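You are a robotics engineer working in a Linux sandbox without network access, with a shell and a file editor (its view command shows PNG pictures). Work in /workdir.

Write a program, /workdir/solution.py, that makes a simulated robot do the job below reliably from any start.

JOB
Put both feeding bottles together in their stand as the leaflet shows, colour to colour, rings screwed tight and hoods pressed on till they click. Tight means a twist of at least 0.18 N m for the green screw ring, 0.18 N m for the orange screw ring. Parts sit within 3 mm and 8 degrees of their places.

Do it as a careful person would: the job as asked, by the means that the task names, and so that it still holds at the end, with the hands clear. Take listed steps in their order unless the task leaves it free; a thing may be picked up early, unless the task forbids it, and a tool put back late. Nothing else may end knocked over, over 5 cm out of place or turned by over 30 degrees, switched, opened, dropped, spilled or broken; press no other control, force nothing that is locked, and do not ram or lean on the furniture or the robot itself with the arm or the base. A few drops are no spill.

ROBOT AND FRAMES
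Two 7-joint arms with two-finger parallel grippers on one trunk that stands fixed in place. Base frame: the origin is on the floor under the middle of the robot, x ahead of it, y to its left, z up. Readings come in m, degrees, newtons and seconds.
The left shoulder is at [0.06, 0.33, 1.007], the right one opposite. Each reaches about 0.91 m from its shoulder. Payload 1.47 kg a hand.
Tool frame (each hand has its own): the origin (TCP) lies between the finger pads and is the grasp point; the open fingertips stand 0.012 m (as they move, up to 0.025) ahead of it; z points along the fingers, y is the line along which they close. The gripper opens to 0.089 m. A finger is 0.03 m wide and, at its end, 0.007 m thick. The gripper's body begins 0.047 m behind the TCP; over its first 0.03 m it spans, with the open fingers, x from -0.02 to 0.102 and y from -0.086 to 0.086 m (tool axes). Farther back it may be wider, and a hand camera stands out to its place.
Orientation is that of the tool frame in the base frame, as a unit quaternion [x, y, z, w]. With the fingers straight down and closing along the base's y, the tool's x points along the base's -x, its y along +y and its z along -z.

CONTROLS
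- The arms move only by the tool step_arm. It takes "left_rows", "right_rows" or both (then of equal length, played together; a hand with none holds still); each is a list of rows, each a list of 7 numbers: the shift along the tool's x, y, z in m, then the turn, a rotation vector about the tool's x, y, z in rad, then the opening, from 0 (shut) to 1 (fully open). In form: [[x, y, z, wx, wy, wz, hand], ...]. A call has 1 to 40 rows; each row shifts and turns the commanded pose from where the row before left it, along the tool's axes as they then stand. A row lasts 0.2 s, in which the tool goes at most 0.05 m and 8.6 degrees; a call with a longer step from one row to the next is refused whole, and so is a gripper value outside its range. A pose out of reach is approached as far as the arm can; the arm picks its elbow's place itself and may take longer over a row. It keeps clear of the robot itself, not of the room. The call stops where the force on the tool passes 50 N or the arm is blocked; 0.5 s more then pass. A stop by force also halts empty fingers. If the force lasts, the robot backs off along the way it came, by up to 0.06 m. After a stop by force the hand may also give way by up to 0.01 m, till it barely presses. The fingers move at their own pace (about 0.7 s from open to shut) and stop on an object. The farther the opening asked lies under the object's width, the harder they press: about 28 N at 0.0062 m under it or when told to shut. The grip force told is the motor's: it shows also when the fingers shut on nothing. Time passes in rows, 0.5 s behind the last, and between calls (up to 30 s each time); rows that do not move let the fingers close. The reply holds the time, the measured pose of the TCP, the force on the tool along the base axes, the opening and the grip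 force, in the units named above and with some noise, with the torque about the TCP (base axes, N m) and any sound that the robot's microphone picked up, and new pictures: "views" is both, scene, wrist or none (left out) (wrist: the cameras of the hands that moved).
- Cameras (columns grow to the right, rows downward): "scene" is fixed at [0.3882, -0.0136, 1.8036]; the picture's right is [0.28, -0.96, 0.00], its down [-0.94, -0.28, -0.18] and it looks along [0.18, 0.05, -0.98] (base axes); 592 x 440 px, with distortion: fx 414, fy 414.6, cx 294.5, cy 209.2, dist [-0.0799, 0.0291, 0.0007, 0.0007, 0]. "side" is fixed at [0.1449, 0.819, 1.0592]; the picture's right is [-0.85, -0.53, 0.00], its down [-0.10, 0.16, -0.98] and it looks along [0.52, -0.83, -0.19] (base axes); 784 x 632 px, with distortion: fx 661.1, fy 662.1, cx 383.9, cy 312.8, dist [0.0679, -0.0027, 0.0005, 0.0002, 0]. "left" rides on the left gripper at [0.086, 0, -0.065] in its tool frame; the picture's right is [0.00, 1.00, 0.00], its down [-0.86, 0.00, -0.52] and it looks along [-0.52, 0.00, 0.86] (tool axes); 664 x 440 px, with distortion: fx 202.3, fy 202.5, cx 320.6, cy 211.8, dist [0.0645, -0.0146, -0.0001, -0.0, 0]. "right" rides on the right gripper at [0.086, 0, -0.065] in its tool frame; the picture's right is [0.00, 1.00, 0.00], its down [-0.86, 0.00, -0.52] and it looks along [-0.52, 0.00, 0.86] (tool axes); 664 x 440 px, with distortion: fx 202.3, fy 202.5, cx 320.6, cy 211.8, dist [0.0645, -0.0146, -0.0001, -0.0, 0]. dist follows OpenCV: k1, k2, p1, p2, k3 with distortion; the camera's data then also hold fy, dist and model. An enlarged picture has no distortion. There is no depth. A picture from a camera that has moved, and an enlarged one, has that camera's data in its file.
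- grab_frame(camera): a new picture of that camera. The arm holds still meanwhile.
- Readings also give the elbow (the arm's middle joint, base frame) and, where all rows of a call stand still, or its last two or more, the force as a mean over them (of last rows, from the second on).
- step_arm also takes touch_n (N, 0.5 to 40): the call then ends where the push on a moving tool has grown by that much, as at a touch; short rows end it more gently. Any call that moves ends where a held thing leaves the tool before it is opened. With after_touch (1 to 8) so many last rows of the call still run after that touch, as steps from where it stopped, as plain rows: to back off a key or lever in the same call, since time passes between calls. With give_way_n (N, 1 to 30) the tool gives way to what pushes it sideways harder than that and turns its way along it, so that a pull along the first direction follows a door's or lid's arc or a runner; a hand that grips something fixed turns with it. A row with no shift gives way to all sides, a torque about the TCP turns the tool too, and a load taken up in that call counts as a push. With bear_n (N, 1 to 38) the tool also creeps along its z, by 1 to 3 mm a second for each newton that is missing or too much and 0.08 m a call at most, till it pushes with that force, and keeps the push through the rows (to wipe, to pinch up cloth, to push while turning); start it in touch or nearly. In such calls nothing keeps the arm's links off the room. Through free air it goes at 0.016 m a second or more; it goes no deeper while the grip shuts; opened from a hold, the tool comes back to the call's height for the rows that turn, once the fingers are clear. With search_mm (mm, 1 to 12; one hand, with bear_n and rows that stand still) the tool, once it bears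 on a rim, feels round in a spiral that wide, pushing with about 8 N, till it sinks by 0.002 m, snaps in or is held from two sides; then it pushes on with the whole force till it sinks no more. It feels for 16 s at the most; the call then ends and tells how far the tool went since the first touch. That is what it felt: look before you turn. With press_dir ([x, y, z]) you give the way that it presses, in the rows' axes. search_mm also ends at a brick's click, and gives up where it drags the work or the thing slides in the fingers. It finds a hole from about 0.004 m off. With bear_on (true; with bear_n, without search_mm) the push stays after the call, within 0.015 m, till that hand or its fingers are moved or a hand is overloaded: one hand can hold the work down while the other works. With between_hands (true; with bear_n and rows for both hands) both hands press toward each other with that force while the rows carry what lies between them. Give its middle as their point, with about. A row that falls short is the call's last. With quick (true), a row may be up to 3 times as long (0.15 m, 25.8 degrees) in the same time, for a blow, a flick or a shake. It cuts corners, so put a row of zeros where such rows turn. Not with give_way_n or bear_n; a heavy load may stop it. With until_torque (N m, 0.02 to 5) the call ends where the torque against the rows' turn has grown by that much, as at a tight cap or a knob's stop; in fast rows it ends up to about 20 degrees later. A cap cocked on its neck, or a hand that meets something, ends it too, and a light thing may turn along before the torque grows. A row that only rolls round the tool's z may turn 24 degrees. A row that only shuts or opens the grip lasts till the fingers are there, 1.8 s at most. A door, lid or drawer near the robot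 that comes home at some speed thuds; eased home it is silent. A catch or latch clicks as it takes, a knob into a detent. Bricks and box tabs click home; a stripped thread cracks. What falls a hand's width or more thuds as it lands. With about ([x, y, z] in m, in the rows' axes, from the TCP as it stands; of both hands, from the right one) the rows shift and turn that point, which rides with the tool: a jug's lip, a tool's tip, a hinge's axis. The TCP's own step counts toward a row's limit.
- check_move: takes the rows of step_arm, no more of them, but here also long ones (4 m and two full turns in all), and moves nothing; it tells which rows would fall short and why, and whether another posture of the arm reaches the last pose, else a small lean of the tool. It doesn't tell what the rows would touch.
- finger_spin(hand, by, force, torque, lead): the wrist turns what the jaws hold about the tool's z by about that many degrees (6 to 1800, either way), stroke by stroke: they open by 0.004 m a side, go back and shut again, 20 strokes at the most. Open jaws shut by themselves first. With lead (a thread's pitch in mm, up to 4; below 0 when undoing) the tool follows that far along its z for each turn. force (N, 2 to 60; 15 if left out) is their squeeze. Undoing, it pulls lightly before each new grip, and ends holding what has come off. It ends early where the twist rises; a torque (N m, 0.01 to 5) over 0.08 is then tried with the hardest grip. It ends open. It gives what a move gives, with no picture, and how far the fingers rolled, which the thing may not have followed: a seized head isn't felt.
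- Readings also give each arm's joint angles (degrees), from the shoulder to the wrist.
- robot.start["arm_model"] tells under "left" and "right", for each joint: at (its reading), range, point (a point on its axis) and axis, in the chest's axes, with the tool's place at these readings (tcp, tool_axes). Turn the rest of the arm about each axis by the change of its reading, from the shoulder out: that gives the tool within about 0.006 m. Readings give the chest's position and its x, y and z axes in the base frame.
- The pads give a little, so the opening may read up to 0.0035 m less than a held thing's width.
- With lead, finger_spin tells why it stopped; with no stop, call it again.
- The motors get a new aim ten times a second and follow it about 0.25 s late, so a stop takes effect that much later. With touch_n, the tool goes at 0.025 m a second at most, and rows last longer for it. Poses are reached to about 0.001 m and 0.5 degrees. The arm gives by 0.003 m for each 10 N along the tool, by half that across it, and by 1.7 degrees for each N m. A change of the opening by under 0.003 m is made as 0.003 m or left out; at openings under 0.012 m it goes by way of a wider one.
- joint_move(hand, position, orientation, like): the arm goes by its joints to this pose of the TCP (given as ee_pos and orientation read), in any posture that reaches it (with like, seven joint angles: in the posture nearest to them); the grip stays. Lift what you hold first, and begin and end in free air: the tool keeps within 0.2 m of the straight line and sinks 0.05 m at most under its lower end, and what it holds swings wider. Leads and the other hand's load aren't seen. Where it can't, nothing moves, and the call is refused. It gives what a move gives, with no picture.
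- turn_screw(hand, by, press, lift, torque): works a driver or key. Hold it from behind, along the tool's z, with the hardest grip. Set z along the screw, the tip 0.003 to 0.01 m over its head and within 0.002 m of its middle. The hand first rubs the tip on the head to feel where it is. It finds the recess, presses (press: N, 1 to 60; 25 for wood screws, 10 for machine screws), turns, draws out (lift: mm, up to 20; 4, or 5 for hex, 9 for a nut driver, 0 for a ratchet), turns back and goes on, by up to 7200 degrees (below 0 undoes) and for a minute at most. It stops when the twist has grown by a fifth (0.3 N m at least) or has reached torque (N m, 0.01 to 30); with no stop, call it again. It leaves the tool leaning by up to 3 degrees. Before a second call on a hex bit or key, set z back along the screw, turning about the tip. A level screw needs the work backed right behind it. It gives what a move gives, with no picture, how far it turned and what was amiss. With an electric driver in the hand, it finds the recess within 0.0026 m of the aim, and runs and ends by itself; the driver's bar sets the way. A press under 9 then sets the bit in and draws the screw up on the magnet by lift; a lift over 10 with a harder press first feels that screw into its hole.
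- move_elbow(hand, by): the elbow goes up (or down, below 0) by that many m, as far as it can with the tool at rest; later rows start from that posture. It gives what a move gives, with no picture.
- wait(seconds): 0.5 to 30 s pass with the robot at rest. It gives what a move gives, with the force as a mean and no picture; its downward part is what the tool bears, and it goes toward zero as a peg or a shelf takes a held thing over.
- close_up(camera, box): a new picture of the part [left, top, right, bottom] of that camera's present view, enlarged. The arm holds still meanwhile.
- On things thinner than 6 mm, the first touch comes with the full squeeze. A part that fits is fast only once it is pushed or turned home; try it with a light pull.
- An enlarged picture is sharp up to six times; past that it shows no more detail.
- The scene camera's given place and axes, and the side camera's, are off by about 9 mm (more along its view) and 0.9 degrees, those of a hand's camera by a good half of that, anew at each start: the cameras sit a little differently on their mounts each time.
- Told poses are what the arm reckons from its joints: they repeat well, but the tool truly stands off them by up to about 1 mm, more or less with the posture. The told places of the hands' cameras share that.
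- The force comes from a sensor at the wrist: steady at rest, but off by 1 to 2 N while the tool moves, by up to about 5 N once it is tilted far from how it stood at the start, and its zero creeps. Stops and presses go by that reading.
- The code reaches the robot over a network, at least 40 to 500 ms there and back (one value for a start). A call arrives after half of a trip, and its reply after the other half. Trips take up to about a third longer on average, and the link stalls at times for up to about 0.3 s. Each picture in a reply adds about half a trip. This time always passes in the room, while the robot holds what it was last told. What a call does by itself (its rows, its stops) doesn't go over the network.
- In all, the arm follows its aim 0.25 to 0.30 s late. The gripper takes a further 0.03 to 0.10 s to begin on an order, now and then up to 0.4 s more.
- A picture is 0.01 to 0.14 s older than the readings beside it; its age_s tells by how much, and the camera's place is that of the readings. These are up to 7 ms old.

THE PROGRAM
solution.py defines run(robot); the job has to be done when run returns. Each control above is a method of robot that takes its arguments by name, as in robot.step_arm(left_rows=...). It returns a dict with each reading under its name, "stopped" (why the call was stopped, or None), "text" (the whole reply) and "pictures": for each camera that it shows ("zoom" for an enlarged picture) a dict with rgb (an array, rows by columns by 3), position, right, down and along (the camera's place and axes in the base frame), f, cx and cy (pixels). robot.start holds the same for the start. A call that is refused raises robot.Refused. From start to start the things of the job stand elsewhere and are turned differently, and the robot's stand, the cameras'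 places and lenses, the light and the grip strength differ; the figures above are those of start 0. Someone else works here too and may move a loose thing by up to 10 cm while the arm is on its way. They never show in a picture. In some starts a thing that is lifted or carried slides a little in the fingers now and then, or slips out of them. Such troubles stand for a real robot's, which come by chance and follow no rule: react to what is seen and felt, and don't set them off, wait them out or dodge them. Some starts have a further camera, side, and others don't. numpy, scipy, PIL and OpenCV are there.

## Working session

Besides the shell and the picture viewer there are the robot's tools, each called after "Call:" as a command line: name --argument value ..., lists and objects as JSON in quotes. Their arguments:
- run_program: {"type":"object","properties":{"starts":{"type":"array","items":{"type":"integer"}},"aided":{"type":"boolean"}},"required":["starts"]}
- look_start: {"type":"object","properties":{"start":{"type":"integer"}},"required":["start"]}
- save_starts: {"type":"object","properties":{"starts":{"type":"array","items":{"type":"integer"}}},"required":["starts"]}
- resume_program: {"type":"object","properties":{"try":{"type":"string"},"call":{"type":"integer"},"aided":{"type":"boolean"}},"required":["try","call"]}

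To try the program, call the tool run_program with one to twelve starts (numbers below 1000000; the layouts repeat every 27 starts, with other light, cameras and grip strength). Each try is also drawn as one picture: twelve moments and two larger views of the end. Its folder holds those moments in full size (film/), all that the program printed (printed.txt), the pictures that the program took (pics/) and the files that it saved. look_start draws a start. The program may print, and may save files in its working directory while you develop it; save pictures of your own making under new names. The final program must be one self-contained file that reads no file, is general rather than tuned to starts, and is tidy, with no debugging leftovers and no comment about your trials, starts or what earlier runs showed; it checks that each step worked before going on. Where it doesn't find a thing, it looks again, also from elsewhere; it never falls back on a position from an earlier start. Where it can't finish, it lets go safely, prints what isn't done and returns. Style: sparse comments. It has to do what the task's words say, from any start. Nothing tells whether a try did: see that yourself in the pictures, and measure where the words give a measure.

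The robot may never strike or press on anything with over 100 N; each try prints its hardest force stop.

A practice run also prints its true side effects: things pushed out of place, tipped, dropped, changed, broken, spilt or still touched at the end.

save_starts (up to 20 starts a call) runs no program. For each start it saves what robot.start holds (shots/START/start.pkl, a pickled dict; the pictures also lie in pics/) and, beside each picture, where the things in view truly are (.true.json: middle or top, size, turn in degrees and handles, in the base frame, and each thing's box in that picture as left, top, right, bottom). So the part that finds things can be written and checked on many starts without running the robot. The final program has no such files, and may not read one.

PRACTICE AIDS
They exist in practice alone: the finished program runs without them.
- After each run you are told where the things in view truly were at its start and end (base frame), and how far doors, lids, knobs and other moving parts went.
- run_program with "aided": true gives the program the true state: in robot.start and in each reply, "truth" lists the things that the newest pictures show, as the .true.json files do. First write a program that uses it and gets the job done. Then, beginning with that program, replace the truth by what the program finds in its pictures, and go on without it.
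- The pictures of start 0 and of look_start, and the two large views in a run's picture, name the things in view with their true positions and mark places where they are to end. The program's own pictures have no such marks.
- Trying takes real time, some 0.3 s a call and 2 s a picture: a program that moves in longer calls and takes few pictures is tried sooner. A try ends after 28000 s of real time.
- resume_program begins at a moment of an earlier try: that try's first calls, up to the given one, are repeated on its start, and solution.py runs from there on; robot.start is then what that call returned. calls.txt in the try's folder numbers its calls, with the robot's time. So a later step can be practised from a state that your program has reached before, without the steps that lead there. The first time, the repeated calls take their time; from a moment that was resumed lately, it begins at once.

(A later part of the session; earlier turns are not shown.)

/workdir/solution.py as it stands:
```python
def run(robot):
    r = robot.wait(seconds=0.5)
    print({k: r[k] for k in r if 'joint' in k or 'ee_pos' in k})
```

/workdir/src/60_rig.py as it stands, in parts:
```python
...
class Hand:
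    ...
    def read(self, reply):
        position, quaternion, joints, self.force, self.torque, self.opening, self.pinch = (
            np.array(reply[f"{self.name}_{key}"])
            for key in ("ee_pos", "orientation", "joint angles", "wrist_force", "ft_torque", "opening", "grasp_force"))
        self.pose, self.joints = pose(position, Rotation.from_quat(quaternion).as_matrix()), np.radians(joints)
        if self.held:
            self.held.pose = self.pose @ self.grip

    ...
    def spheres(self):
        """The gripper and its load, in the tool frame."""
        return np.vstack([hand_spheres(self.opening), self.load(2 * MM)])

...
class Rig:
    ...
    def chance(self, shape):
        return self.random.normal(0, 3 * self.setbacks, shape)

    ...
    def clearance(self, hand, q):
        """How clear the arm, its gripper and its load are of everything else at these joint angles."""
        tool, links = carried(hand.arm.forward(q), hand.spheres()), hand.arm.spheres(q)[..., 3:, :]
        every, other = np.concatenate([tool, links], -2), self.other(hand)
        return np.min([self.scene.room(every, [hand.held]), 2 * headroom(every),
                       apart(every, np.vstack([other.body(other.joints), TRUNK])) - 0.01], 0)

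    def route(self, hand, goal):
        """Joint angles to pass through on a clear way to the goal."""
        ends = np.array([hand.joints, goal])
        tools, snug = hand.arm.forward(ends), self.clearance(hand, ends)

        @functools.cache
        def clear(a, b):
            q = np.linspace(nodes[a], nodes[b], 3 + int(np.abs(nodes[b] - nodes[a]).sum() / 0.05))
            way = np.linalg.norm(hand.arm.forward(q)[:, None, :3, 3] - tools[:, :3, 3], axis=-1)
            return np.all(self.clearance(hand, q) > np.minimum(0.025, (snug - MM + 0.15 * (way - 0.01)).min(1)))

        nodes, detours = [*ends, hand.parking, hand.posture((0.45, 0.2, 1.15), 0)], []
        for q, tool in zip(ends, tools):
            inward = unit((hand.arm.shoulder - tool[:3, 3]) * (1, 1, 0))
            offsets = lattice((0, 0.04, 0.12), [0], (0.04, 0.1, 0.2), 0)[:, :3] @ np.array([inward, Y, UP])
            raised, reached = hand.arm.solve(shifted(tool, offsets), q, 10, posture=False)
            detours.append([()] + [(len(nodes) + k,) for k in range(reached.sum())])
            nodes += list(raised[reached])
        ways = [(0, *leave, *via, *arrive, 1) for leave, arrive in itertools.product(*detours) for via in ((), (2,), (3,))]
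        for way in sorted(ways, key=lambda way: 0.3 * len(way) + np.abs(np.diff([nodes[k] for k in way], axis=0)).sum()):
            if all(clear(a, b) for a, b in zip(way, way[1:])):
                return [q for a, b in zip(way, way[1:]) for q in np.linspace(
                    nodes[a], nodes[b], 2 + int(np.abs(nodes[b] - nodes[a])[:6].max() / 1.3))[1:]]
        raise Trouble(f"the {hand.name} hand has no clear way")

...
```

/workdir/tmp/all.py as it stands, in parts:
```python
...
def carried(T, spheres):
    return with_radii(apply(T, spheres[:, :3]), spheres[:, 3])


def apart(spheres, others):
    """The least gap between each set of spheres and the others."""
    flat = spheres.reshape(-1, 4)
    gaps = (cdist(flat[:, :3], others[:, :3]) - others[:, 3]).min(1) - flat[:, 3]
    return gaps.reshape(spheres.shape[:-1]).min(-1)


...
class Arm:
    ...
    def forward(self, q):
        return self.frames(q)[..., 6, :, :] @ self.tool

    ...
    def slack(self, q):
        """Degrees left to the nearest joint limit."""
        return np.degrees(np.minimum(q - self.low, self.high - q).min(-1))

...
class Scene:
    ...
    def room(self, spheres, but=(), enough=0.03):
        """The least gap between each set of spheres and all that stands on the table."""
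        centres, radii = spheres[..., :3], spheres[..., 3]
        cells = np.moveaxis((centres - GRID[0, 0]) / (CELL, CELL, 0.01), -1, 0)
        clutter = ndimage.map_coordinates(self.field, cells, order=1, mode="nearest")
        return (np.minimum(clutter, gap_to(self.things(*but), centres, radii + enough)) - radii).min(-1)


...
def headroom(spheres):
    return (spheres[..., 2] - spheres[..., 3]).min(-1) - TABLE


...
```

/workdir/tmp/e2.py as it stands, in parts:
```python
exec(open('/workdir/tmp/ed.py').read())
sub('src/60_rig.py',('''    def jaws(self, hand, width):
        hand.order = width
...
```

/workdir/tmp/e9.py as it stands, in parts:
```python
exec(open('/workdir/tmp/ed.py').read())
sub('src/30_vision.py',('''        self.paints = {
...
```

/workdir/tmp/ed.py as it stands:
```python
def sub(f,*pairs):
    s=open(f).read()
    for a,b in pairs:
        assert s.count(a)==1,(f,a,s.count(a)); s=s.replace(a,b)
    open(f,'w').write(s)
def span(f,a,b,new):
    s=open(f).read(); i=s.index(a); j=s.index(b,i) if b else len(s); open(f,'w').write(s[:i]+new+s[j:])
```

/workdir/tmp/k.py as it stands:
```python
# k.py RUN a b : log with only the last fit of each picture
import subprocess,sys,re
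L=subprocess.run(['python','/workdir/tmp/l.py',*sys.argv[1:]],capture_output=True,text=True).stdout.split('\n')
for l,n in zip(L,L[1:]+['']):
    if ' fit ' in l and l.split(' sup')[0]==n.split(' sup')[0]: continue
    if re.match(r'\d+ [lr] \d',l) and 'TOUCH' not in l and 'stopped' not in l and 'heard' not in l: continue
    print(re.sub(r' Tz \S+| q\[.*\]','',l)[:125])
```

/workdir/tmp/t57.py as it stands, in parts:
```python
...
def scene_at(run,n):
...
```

```bash
cd /workdir && cat > tmp/e10.py <<'EOF'
exec(open('/workdir/tmp/ed.py').read())
sub('src/60_rig.py',('''            detours.append([()] + [(len(nodes) + k,) for k in range(reached.sum())])
            nodes += list(raised[reached])
''','''            strays = q + self.chance((150, 7)) / 12
            strays = strays[(hand.arm.slack(strays) > 3) & (self.clearance(hand, strays) > 0.025)][:12 * bool(self.setbacks)]
            detours.append([()] + [(len(nodes) + k,) for k in range(reached.sum() + len(strays))])
            nodes += [*raised[reached], *strays]
'''))
EOF
python3 tmp/e10.py; cat > tmp/t60.py <<'EOF'
exec(open('/workdir/tmp/t57.py').read().split("if __name__")[0])
rig,sc=scene_at('028_start125',190); h=rig.hands[0]
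h.joints=np.radians([118.0, 105.2, -85.5, 164.3, 8.9, -94.6, 104.6]); h.pose=h.arm.forward(h.joints); h.opening=.0096
tool,links=carried(h.pose,h.spheres()),h.arm.spheres(h.joints)[3:]
print('room %.3f head %.3f trunk tool %.3f links %.3f'%(sc.room(np.vstack([tool,links])),headroom(links),apart(tool,TRUNK),apart(links,TRUNK)))
for rig.setbacks in range(6):
    t0=time.time()
    try: r=np.degrees(rig.route(h,h.parking)).round()[:2].tolist()
    except Trouble: r='none'
    print(rig.setbacks,r,'%.1fs'%(time.time()-t0))
EOF
python3 tmp/t60.py
```

```text
room 0.030 head 0.101 trunk tool 0.215 links 0.070
0 none 0.5s
1 [[120.0, 100.0, -92.0, 139.0, 2.0, -64.0, 87.0], [57.0, 29.0, -55.0, 139.0, 3.0, 5.0, 31.0]] 1.6s
2 [[102.0, 46.0, -86.0, 165.0, 27.0, -87.0, 104.0], [61.0, 21.0, -58.0, 152.0, 18.0, -30.0, 62.0]] 0.3s
3 [[70.0, 75.0, -114.0, 140.0, -7.0, -84.0, 53.0], [40.0, 40.0, -76.0, 135.0, -5.0, -28.0, 28.0]] 0.3s
4 [[64.0, 92.0, -81.0, 149.0, 6.0, -80.0, 84.0], [10.0, 80.0, -77.0, 135.0, 3.0, -66.0, 63.0]] 0.2s
5 [[54.0, 57.0, -80.0, 155.0, 18.0, -83.0, 98.0], [-9.0, 9.0, -74.0, 145.0, 26.0, -71.0, 91.0]] 0.2s
```

```bash
cd /workdir && python3 - <<'EOF'
exec(open('/workdir/tmp/ed.py').read())
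sub('src/60_rig.py',('self.chance((150, 7)) / 12','self.chance((50 * self.setbacks, 7)) / 12'),('[:12 * bool(self.setbacks)]','[:12]'))
EOF
python3 tmp/t60.py | cut -c1-60; python3 tmp/k.py 028_start123 369 430 | grep -v "rack\|plate\|stack\|hood\|ring" | head -40;  python3 tmp/k.py 028_start123 467 514 | grep -v "rack\|plate\|stack\|hood\|ring"; python3 tmp/k.py 028_start123 642 650 | grep "green ring"
```

```text
room 0.030 head 0.101 trunk tool 0.215 links 0.070
0 none 0.5s
1 [[121.0, 94.0, -90.0, 151.0, 19.0, -90.0, 97.0], [74.0, 50
2 [[69.0, 50.0, -63.0, 152.0, 9.0, -36.0, 61.0], [20.0, -6.0
3 [[76.0, 100.0, -104.0, 152.0, 7.0, -91.0, 106.0], [35.0, 9
4 [[102.0, 46.0, -86.0, 165.0, 27.0, -87.0, 104.0], [86.0, -
5 [[64.0, 91.0, -84.0, 156.0, -2.0, -36.0, 73.0], [11.0, 76.
369 teat [402. 216. 752.] err [-0.1 1.8 -0.6] tilt 116.3/115
369 teat [451. -111. 761.] err [-1.7 0.1 -0.] tilt 0.0/0
369 > pick left tilt 0 cost 0 w31 teat
375 fit teat sup 0.89 n 85 mv [0.8 1. 0.] 0.0 err [-1. 1.1 -0.] tilt 0.0/0
377 fit teat sup 0.87 n 79 mv [-0.1 -0.2 0.] 0.0 err [-1.1 1. 0.] tilt 0.0/0
384 fit teat sup 0.93 n 44 mv [0.7 -0.5 0.1] 0.3 err [0.3 0. 0.3] tilt 0.3/0
387 fit teat sup 1.00 n 44 mv [0.2 0. 0.1] 0.2 err [0.2 -0. -0.4] tilt 0.3/0
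390 fit teat sup 0.98 n 44 mv [0.1 -0.1 0.1] 0.4 err [0. -0.1 -0.1] tilt 0.5/0
392 l 25 [563.9 50.8 909.8] F [-0.6 -0.2 -0.2] op 31.0 10.8 TOUCH12
393 fit teat sup 1.00 n 44 mv [0.4 -0.2 0.5] 1.2 err [0.2 -0.1 0.2] tilt 1.3/1
394 l 40 [562.2 51.3 899.5] F [-0.5 -0.2 2.3] op 31.7 15.8 TOUCH40
395 fit teat sup 1.00 n 46 mv [0.4 -0.2 0.5] 1.4 err [0.7 0.2 0.3] tilt 1.1/0
399 fit teat sup 1.00 n 85 mv [0.3 0.4 2.5] 0.7 err [1.1 0.3 2.5] tilt 0.7/0
399 > pick left tilt 105 cost 28 w40 teat
403 fit teat sup 0.78 n 103 mv [-0.2 -0.5 2.3] 0.3 err [-0.2 0.9 1.7] tilt 116.4/115
405 fit teat sup 0.86 n 74 mv [-0.3 -0.7 -0.4] 1.1 err [-0.5 0.3 1.3] tilt 115.3/115
412 fit teat sup 0.99 n 67 mv [-0. 0.1 -1.2] 3.9 err [-0.2 0.7 1.1] tilt 111.6/114
416 fit teat sup 0.93 n 68 mv [-0.4 -0.1 0.5] 2.8 err [-0.3 0.6 0.1] tilt 42.7/43
421 > pick right tilt 0 cost 0 w31 teat
428 fit teat sup 0.00 n 83 mv [-0.1 0. 0.] 0.0 err [-79.8 -5. 8.] tilt 0.0/115
428 !! TROUBLE the teat is not where it was
428 > recover
429 > survey

469 teat [667. -195. 753.] err [-1.6 -0.4 -0.1] tilt 114.2/115
469 > pick right tilt 105 cost 30 w40 teat
473 fit teat sup 1.00 n 73 mv [0.6 -1. 0.] 0.9 err [-1. -1.3 -0.] tilt 115.0/115
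475 fit teat sup 0.93 n 75 mv [-0.1 1. 0.5] 0.8 err [-1.2 -0.4 0.4] tilt 114.6/115
482 fit teat sup 0.90 n 67 mv [-0. -0.5 -0.1] 1.0 err [-0.4 -0.6 -0.1] tilt 115.4/114
485 fit teat sup 0.96 n 67 mv [0.1 -0. 0.5] 0.5 err [-0.4 -0.9 0.2] tilt 39.5/40
490 > pick right tilt 0 cost 1 w31 teat
494 fit teat sup 0.99 n 90 mv [0.1 -0.3 0.] 0.0 err [-0.3 -1. 0.] tilt 0.0/0
494 !! TROUBLE the teat has moved
494 > recover
495 > pick left tilt 0 cost 0 w31 teat
502 fit teat sup 0.89 n 84 mv [0. 1.6 0.] 0.0 err [-0.3 0.7 0.] tilt 0.0/0
504 fit teat sup 0.81 n 80 mv [0.2 -0.2 0.] 0.0 err [-0.1 0.5 0.] tilt 0.0/0
507 !! TROUBLE the fingers did not close on the teat
507 > recover
509 > pick left tilt 0 cost 0 w31 teat
513 fit teat sup 0.00 n 89 mv [-0.1 -0.1 0.] 0.0 err [-100.2 17.3 0.] tilt 0.0/0
513 !! TROUBLE the teat is not where it was
513 > recover
514 > survey

642 green ring [500. 61. 751.] err [-0.8 0.4 -6.5] tilt 180.0/163
642 > relocate green ring green stack right tilt 150 cost 82 w55
642 > pick right tilt 150 cost 82 w55 green ring
648 fit green ring sup 0.58 n 131 mv [-0.7 0.5 0.] 0.0 err [1.7 -0.6 -6.5] tilt 180.0/163
650 fit green ring sup 0.43 n 127 mv [-0.4 -0.2 0.] 0.0 err [3.3 -1.6 -6.5] tilt 180.0/163
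650 !! TROUBLE the green ring is not where it was
```

```bash
cd /workdir && ls && wc -l src/*.py && cat build.sh
```

```text
build.sh
dev
exp
pics
runs
shots
solution.py
src
src_026
src_ctx4
src_ctx5
src_ctx6
start0
tmp
  236 src/10_kin.py
  204 src/20_shapes.py
  260 src/30_vision.py
  208 src/40_survey.py
   83 src/50_scene.py
  214 src/60_rig.py
  242 src/70_plan.py
  408 src/80_job.py
 1855 total
#!/bin/bash
# build.sh [dev]
cd /workdir; cat src/*.py > solution.py; [ "$1" = dev ] && cat dev/99_debug.py >> solution.py; python -c "import ast;ast.parse(open('solution.py').read())"; wc -l solution.py
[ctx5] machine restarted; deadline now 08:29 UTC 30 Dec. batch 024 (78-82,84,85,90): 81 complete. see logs
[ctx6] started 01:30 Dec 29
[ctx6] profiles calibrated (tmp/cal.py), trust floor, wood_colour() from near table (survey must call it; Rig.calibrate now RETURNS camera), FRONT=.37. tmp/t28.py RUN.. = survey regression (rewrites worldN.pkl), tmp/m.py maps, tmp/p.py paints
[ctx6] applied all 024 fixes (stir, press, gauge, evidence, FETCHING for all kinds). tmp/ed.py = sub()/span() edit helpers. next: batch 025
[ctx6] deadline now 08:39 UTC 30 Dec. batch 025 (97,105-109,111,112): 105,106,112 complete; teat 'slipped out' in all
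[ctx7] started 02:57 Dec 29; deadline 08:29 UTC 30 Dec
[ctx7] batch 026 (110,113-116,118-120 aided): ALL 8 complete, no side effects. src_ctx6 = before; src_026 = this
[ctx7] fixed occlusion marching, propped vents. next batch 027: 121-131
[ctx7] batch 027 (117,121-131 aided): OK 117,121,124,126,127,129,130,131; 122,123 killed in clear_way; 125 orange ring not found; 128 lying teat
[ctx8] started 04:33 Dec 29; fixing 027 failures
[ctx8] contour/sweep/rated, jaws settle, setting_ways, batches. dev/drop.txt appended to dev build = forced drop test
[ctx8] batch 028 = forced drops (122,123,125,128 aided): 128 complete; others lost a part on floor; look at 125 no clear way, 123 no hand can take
```

```bash
cd /workdir && cat src/80_job.py
```

```text
# ---------------------------------------------------------------- the job

# Places from which each hand looks over its side of the table, with the tool's tilt.
OUTLOOKS = (((0.46, 0.11, 1.06), 12), ((0.63, 0.11, 1.07), 8), ((0.68, 0.11, 1.08), 22),
            ((0.68, 0.37, 1.08), 22), ((0.63, 0.37, 1.07), 8), ((0.46, 0.37, 1.06), 12))
WIDE = [100, 0, 540, 292]
SNUG, TIGHT, AWKWARD = 0.08, 0.29, 45


class Job:
    def __init__(self, robot):
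        self.scene = Scene()
        self.rig = Rig(robot, self.scene)

    # ------------------------------------------------------------ looking

    def survey(self):
        """Look over the whole table: check what is known, find what is missing, and map the rest."""
        rig, scene, views = self.rig, self.scene, []
        for hand in rig.hands:
            if hand.held and scene.has_stand():
                self.put_down(hand, scene.stacks[0])
        for hand in rig.hands:
            rig.park(rig.other(hand))
            if hand.camera is MOUNT:
                camera = rig.calibrate(hand)
                rig.travel(hand, hand.posture(*OUTLOOKS[0]))
                hand.wood, hand.camera = wood_colour(rig.view(hand, WIDE)), camera
            for place, tilt in OUTLOOKS[:3 if hand.held else None]:
                aside = np.clip(rig.chance(3) / 100, (-0.04, -0.04, 0), (0.01, 0.04, 0.02))
                rig.travel(hand, hand.posture(place + aside, tilt))
                views.append(rig.view(hand, WIDE))
                views[-1].robot = np.vstack([views[-1].robot, carried(hand.pose, hand.load(0.008))])
        with scene.supposing(gone=[hand.held for hand in rig.hands]):
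            scene.update(views)
        if not scene.has_stand():
            raise Trouble("the stand is not to be seen")

    def pinpoint(self, view, thing, span):
        """Find a loose part or a stack again near its place, if the picture shows enough of it."""
        scene, others = self.scene, self.scene.things(thing)
        seen = len(visible_outline(thing, view, others)[0])
        found, support = refine(thing, [view], others)
        if seen < 25 or (seen < 70 and support < 0.8 and match(thing, [view], others)[0] > 0.3):
            return
        if support < 0.8:
            farther, better = refine(settle(thing, [view], others, span)[1], [view], others)
            if better > support + 0.1:
                found, support = farther, better
        moved = np.linalg.norm(found.middle - thing.middle) > 7 * MM or angle(found.axis, thing.axis) > 12
        if support < 0.5 or (moved and thing in scene.stacks):
            thing.lose()
            raise Trouble(f"the {thing} is not where it was")
        thing.pose = found.pose
        if moved:
            raise Trouble(f"the {thing} has moved")

    def feel(self, hand, view):
        """Find how the part sits in the fingers, where it can only slide and swing between the pads."""
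        if not hand.grips(hand.grasp):
            raise Trouble(f"the {hand.held} has slipped out")
        axes, others = hand.pose[:3, :3] @ turn(X, -90), self.scene.things(hand.held)
        squash = min(1, hand.opening / hand.grasp.width) if hand.held.kind == "teat" else 1
        part = hand.held.at(about(hand.held.middle, axes @ np.diag([1, 1, squash]) @ axes.T) @ hand.held.pose)
        pivot = hand.pose[:3, 3] + 0.015 * hand.pose[:3, 2]

        def fitted(trial, play=3):
            trial, support = fit_thing(trial, [view], others, (play, play, 0.4, 0.3, 0.3, 2.5 * play), axes=axes,
                                       spans=np.geomspace(play, 0.6, 4))
            slid = np.linalg.norm(trial.middle - part.middle) / MM + angle(trial.axis, part.axis) / 2
            edges = len(visible_outline(trial, view, others)[0]) * (support - 0.7)
            likeness = match(trial, [view], others)[0] + contour(trial, [view], others)[0]
            return edges + 30 * likeness - 2.5 * np.sqrt(slid), support, trial

        fits = [fitted(part, 1), fitted(part)]
        for swing, enough in ((48, 0.88), (120, 0.6)):
            if max(fits, key=merit)[1] < enough:
                coarse = search(part, [view], others, pivot, range(-swing, swing + 1, 8), 0.02, axes)[1]
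                fits.append(fitted(search(coarse, [view], others, pivot, (-4, 0, 4), 0.005, axes)[1]))
                fits += [fitted(trial, 1) for trial in traces(part, view, others, pivot, range(-swing, swing + 1, 3), 0.024, axes)]
        _, support, found = max(fits, key=merit)
        if support < 0.45:
            raise Trouble(f"the {part} is not seen in the fingers")
        hand.held.pose = found.pose @ inverse(part.pose) @ hand.held.pose
        hand.grip = inverse(hand.pose) @ hand.held.pose

    def vantage(self, hand, joints, stack):
        """Go to the posture, or to one near it from which the hand's camera sees more, and find the stack again."""
        rig, tool = self.rig, hand.arm.forward(joints)
        ways = np.array([-0.12 * tool[:3, 2] * (1, 1, 0), 0.09 * tool[:3, 1], 0.05 * UP])
        offsets = lattice((0, 1), (0, -1, 1), (0, 1), 0)[:, :3] @ ways
        tools = shifted(tool, offsets)
        postures, reached = hand.arm.solve(tools, joints, 10, posture=False)
        seen = np.zeros(len(tools))
        for k in np.flatnonzero(reached & (rig.clearance(hand, postures) > 0.01)):
            load = [hand.held.at(tools[k] @ hand.grip)] if hand.held else []
            seen[k] = len(visible_outline(stack, rig.sight(hand, tools[k]), self.scene.things(stack, hand.held) + load)[0])
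        rig.travel(hand, postures[np.argmax(np.minimum(seen, 150) / (1 + 8 * np.linalg.norm(offsets, axis=1)))])
        self.regard(hand, stack)

    def regard(self, hand, stack):
        view = self.rig.look(hand, [stack, hand.held] if hand.held else [stack])
        if hand.held:
            self.feel(hand, view)
        self.pinpoint(view, stack, 0.02)

    # ------------------------------------------------------------ handling parts

    def grip(self, hand, grasp, thing):
        self.rig.jaws(hand, grasp.order)
        if not hand.grips(grasp):
            raise Trouble(f"the fingers did not close on the {thing}")

    def let_go(self, hand, rise):
        hand.held = None
        self.rig.jaws(hand, min(hand.opening + PLAY + 2 * MM, FULL_OPENING))
        for goal in backed_off(hand.pose, np.array([STRADDLE, rise])):
            self.rig.slide(hand, goal, 0.015)

    def pick(self, plan, part):
        rig, hand = self.rig, plan.hand
        rig.park(rig.other(hand))
        rig.jaws(hand, plan.grasp.width + PLAY)
        rig.travel(hand, plan.joints)
        self.pinpoint(rig.look(hand, [part], 0.04), part, 0.02)
        tool = part.pose @ plan.grip
        near = max(STRADDLE, part.cloud[:, 2].max() - TABLE + 0.012 - headroom(carried(tool, hand.spheres())))
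        rig.slide(hand, backed_off(tool, near, plan.slant), 0.005, touch_n=5)
        self.pinpoint(rig.look(hand, [part]), part, 0.008)
        tool = part.pose @ plan.grip
        hand.haven = backed_off(tool, near, plan.slant)
        rig.slide(hand, hand.haven)
        rig.slide(hand, tool, 0.003, touch_n=4)
        self.grip(hand, plan.grasp, part)
        hand.held, hand.grasp, hand.grip = part, plan.grasp, inverse(hand.pose) @ part.pose
        hand.grip[1, 3] = inverse(plan.grip)[1, 3]
        hand.haven, top = shifted(hand.aim, np.array(plan_lift(rig, hand)))
        rig.slide(hand, hand.haven, 0.005, touch_n=6)
        hand.haven = None
        rig.slide(hand, top, 0.015)
        self.feel(hand, rig.look(hand, [part]))

    def put_down(self, hand, stack):
        rig, part = self.rig, hand.held
        plan = plan_put(rig, hand, stack)
        rig.travel(hand, plan.joints)
        with contextlib.suppress(Trouble):
            self.feel(hand, rig.look(hand, [part]))
        tool = landing(hand, plan.grip)
        rig.slide(hand, shifted(tool, 0.1 * UP))
        rig.lower(hand, shifted(tool, -MM * UP), 0.006)
        if (hand.pose - tool)[2, 3] > 0.02:
            raise Trouble(f"something is in the way of the {part}")
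        self.let_go(hand, RISE)
        part.pose = at_rest(plan.grip)

    def relocate(self, part, stack, plan):
        """Move a part to a place from which it is more easily brought to the stack."""
        self.pick(plan, part)
        self.put_down(plan.hand, stack)

    def make_room(self, part, stack):
        """Move away a neighbour that keeps the hands from the part."""
        others = [other for other in self.scene.loose if other is not part and other.pose is not None]
        for other in sorted(others, key=lambda other: np.linalg.norm(other.middle - part.middle))[:3]:
            with self.scene.supposing(gone=[other]):
                helps = np.isfinite(plan_fetch(self.rig, part).cost)
            plan = plan_fetch(self.rig, other) if helps else None
            if plan and np.isfinite(plan.cost):
                return self.relocate(other, stack, plan)
        raise Trouble(f"no hand can take the {part}")

    def clear_way(self):
        """Bring forward the parts that the growing stacks would put out of reach."""
        rig, scene, kinds = self.rig, self.scene, list(SEATS)
        for part in [part for part in scene.loose if part.kind != "bottle" and part.pose is not None]:
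            earlier = kinds[:kinds.index(part.kind)]
            with scene.supposing([other for other in scene.loose if other.kind in earlier], earlier + [part.kind]):
                later = plan_fetch(rig, part).cost
            if later > AWKWARD and (plan := plan_fetch(rig, part)).cost < later - 20:
                self.relocate(part, scene.stacks[0], plan)

    def seat(self, hand, stack):
        rig, part = self.rig, hand.held
        rise = stack.shape.height + 0.012 - SEATS[part.kind]
        plan = cheapest(rig, hand, hand.grasp, ROLLS, *rate(
            rig, hand, seat_pose(part, stack) @ ROLLS @ inverse(hand.grip), hand.grasp.width, LIFT, [part, stack]))
        if np.isinf(plan.cost):
            self.put_down(hand, stack)
            raise Trouble(f"the {part} had to be put down")
        self.vantage(hand, plan.joints, stack)

        def tool(height):
            return shifted(seat_pose(part, stack) @ plan.grip @ inverse(hand.grip), height * UP)

        rig.slide(hand, shifted(tool(rise), UP * max(0, (hand.aim - tool(rise))[2, 3])))
        rig.slide(hand, tool(rise))
        self.regard(hand, stack)
        hand.haven = tool(rise)
        rig.slide(hand, tool(rise - 0.004))
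        # A vent tube finds the last of its way down the bottle's neck by itself.
        within = 9 * MM if part.kind == "vent tube" else 3 * MM
        for stir in (0, 0.8, 1.2, 1.6, 1.2, 2):
            touched = rig.lower(hand, tool(-within - 4 * MM), within + 0.019, stir * MM)
            self.feel(hand, rig.look(hand, [part]))
            if touched and seated(part, stack, within):
                break
            if angle(part.axis, UP) > 6 + 2 * within / MM:
                raise Trouble(f"the {part} has been pushed askew")
        else:
            raise Trouble(f"the {part} did not go down onto its seat")
        hand.haven = None
        self.let_go(hand, LIFT)
        self.inspect(hand, part, stack)

    def inspect(self, hand, part, stack):
        """See that a part just let go sits on its seat."""
        part.pose = seat_pose(part, stack)
        views, others = [self.rig.look(hand, [part])], self.scene.things(part)
        found, support = fit_thing(part, views, others, (1.5, 1.5, 1.5, 2, 2, 0))
        part.pose = found.pose
        if (support < 0.75 and rated(part, support, views, others)[0] < 0.09) or not seated(part, stack, 3.5 * MM):
            part.lose()
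            raise Trouble(f"the {part} does not sit right")

    def add(self, kind, stack):
        """Bring a part of this kind onto the stack."""
        rig, scene = self.rig, self.scene
        parts = [part for part in scene.loose if part.pose is not None
                 and (part.kind, part.colour) == (kind, PAINTS.get(kind, stack.colour))]
        for hand in rig.hands:
            if hand.held and (hand.held not in parts or hand.grasp is not GRASPS[kind] or rig.setbacks % 3 == 2):
                self.put_down(hand, stack)
        if not parts:
            raise Trouble(f"no {kind} for the {stack} is to be seen")
        hand = next((hand for hand in rig.hands if hand.held), None)
        part = hand.held if hand else next((part for part in parts if seated(part, stack, 3.5 * MM)), None)
        if not part:
            plan, part = min(((plan_transfer(rig, part, stack), part) for part in parts), key=lambda pair: pair[0].cost)
            if plan.cost > AWKWARD:
                fetch, part = min(((plan_fetch(rig, part), part) for part in parts), key=lambda pair: pair[0].cost)
                if np.isinf(fetch.cost):
                    self.make_room(part, stack)
                elif fetch.cost < plan.cost - 15:
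                    self.relocate(part, stack, fetch)
                plan, part = min(((plan_transfer(rig, part, stack), part) for part in parts), key=lambda pair: pair[0].cost)
            if np.isinf(plan.cost):
                raise Trouble(f"no hand can bring the {part} to the stand")
            hand = plan.hand
            self.pick(plan, part)
        if hand:
            self.seat(hand, stack)
        scene.loose.remove(part)
        heap(stack, kind)

    # ------------------------------------------------------------ working on a stack

    def reach(self, plan, stack, rise):
        """Look at the stack and come down to this height over the planned pose."""
        rig, hand = self.rig, plan.hand
        rig.jaws(hand, plan.grasp.width + PLAY)
        self.vantage(hand, plan.joints, stack)
        tool = stack.pose @ plan.grip
        rig.slide(hand, shifted(tool, UP * (hand.aim - tool)[2, 3]))
        rig.slide(hand, shifted(tool, rise * UP), 0.005, touch_n=5)

    def tighten(self, stack):
        """One hand holds the bottle while the other turns the ring, in short steps with the twist read after each."""
        rig, ring = self.rig, stack.shape.layers[-1]
        hold, screw, stroke = plan_hold(rig, stack)
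        holder, hand, sunk = hold.hand, screw.hand, SEATS[ring.kind] - ring.foot[2]
        rig.park(hand)
        self.reach(hold, stack, 0)
        self.grip(holder, HOLDING, f"{stack.colour} bottle")
        self.reach(screw, stack, -sunk)

        def tool(degrees, depth):
            return stack.pose @ pose(-min(depth, THREAD + MM) * UP, turn(UP, -degrees)) @ screw.grip

        def twist():
            return (hand.torque + np.cross(hand.pose[:3, 3] - stack.foot, hand.force))[2]

        snug, most = sunk > 0, 0
        for _ in range(1100 // stroke):
            self.grip(hand, SCREWING, ring)
            slack, turned = twist(), 0
            while turned < stroke and most < TIGHT:
                ahead = min(3 if snug else 15, int(stroke - turned))
                way = turned + np.linspace(0, ahead, 2 + ahead // 6)[1:]
                if rig.play(hand, [tool(degrees, sunk + PITCH * degrees / 360) for degrees in way]):
                    raise Trouble(f"the hand was stopped at the {ring}")
                turned, most = way[-1], twist() - slack
                snug = most > SNUG or (snug and turned < 15)
            sunk = THREAD if most >= TIGHT else min(sunk + PITCH * turned / 360, THREAD)
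            heap(stack, ring.kind, sunk)
            rig.jaws(hand, SCREWING.width + PLAY)
            if most >= TIGHT:
                break
            rig.play(hand, [tool(degrees, sunk) for degrees in np.linspace(turned, 0, 2 + int(turned / 7.5))[1:]])
        else:
            raise Trouble(f"the {ring} does not get tight")
        self.let_go(hand, RISE)
        sunk = self.gauge(hand, stack)
        rig.park(hand)
        self.let_go(holder, RISE + 0.02)
        heap(stack, ring.kind, THREAD if sunk > THREAD / 2 else sunk)
        if sunk < THREAD / 2:
            raise Trouble(f"the {ring} stands too high")

    def gauge(self, hand, stack):
        """How far the ring is seen to have gone down its thread."""
        view, depths, supports = self.rig.look(hand, [stack]), np.linspace(THREAD, 0, 4), []
        for depth in depths:
            heap(stack, "screw ring", depth)
            supports.append(refine(stack, [view], self.scene.things(stack))[1])
        return depths[np.argmax(supports)]

    def press(self, stack):
        """Push on the hood with the fingertips, harder bit by bit, till it clicks."""
        rig = self.rig

        def clicked():
            return any("snap" in sound for sound in rig.sounds)

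        plan = best(cheapest(rig, hand, PRESSING, PRESSING.grips, *rate(
            rig, hand, stack.pose @ PRESSING.grips, PRESSING.width, 0.05, [stack])) for hand in rig.hands)
        if np.isinf(plan.cost):
            raise Trouble(f"no hand can press the {stack.colour} hood")
        hand = plan.hand
        rig.park(rig.other(hand))
        self.reach(plan, stack, 0.015)
        rig.jaws(hand, PRESSING.order)
        free = hand.force
        rig.lower(hand, shifted(hand.aim, -0.02 * UP), 0.02)
        for _ in range(40):
            push = hand.force - free
            if clicked() or push[2] > 46:
                break
            rig.play(hand, [shifted(hand.aim, np.append(np.clip(0.3 * push[:2], -1, 1), -2) * MM)])
        rig.slide(hand, shifted(hand.pose, 0.04 * UP), 0.005)
        if not clicked():
            raise Trouble(f"the {stack.colour} hood did not click")
        rig.sounds.clear()

    # ------------------------------------------------------------ the order of work

    def recover(self):
        """After a setback: let go of all but a loose part that is still held, and get clear."""
        rig = self.rig
        for hand in sorted(rig.hands, key=lambda hand: -hand.pose[2, 3]):
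            if hand.held and not hand.grips(hand.grasp):
                hand.held.lose()
                hand.held = None
            if not hand.held and hand.pinch > 0.8:
                rig.jaws(hand, min(hand.opening + PLAY, FULL_OPENING))
            if hand.haven is not None:
                haven, hand.haven = hand.haven, None
                rig.play(hand, line(hand.aim, haven, 0.005))
            rise = 0.2 - headroom(carried(hand.pose, hand.spheres()))
            if rise > 0:
                rig.play(hand, line(hand.aim, shifted(hand.pose, rise * UP), 0.01))
                hand.aim = hand.pose
            if np.linalg.norm((hand.pose - rig.other(hand).pose)[:3, 3]) < 0.3:
                rig.park(hand)

    def persist(self, step, *arguments):
        for self.rig.setbacks in range(8):
            try:
                if self.rig.setbacks:
                    self.recover()
                    if step != self.survey and (self.scene.missing() or self.rig.setbacks == 4):
                        self.survey()
                return step(*arguments)
            except Trouble as trouble:
                reason = trouble
        raise reason

    def steps(self):
        yield "table looked over", self.survey
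        yield "parts behind the stand brought forward", self.clear_way
        stacks = self.scene.stacks
        for kind in SEATS:
            for stack in stacks:
                yield f"{kind} on the {stack.colour} side", self.add, kind, stack
                if kind == "hood":
                    yield f"{stack.colour} hood pressed on", self.press, stack
            if kind == "screw ring":
                for stack in stacks:
                    yield f"{stack.colour} ring screwed tight", self.tighten, stack


def run(robot):
    job = Job(robot)
    steps = list(job.steps())
    try:
        while steps:
            job.persist(*steps[0][1:])
            steps.pop(0)
    except Trouble as trouble:
        print(f"Gave up: {trouble}. Not done: {'; '.join(step[0] for step in steps)}.")
    for hand in job.rig.hands:
        with contextlib.suppress(Trouble):
            job.recover()
            if hand.held:
                job.put_down(hand, None)
            job.rig.park(hand)
```

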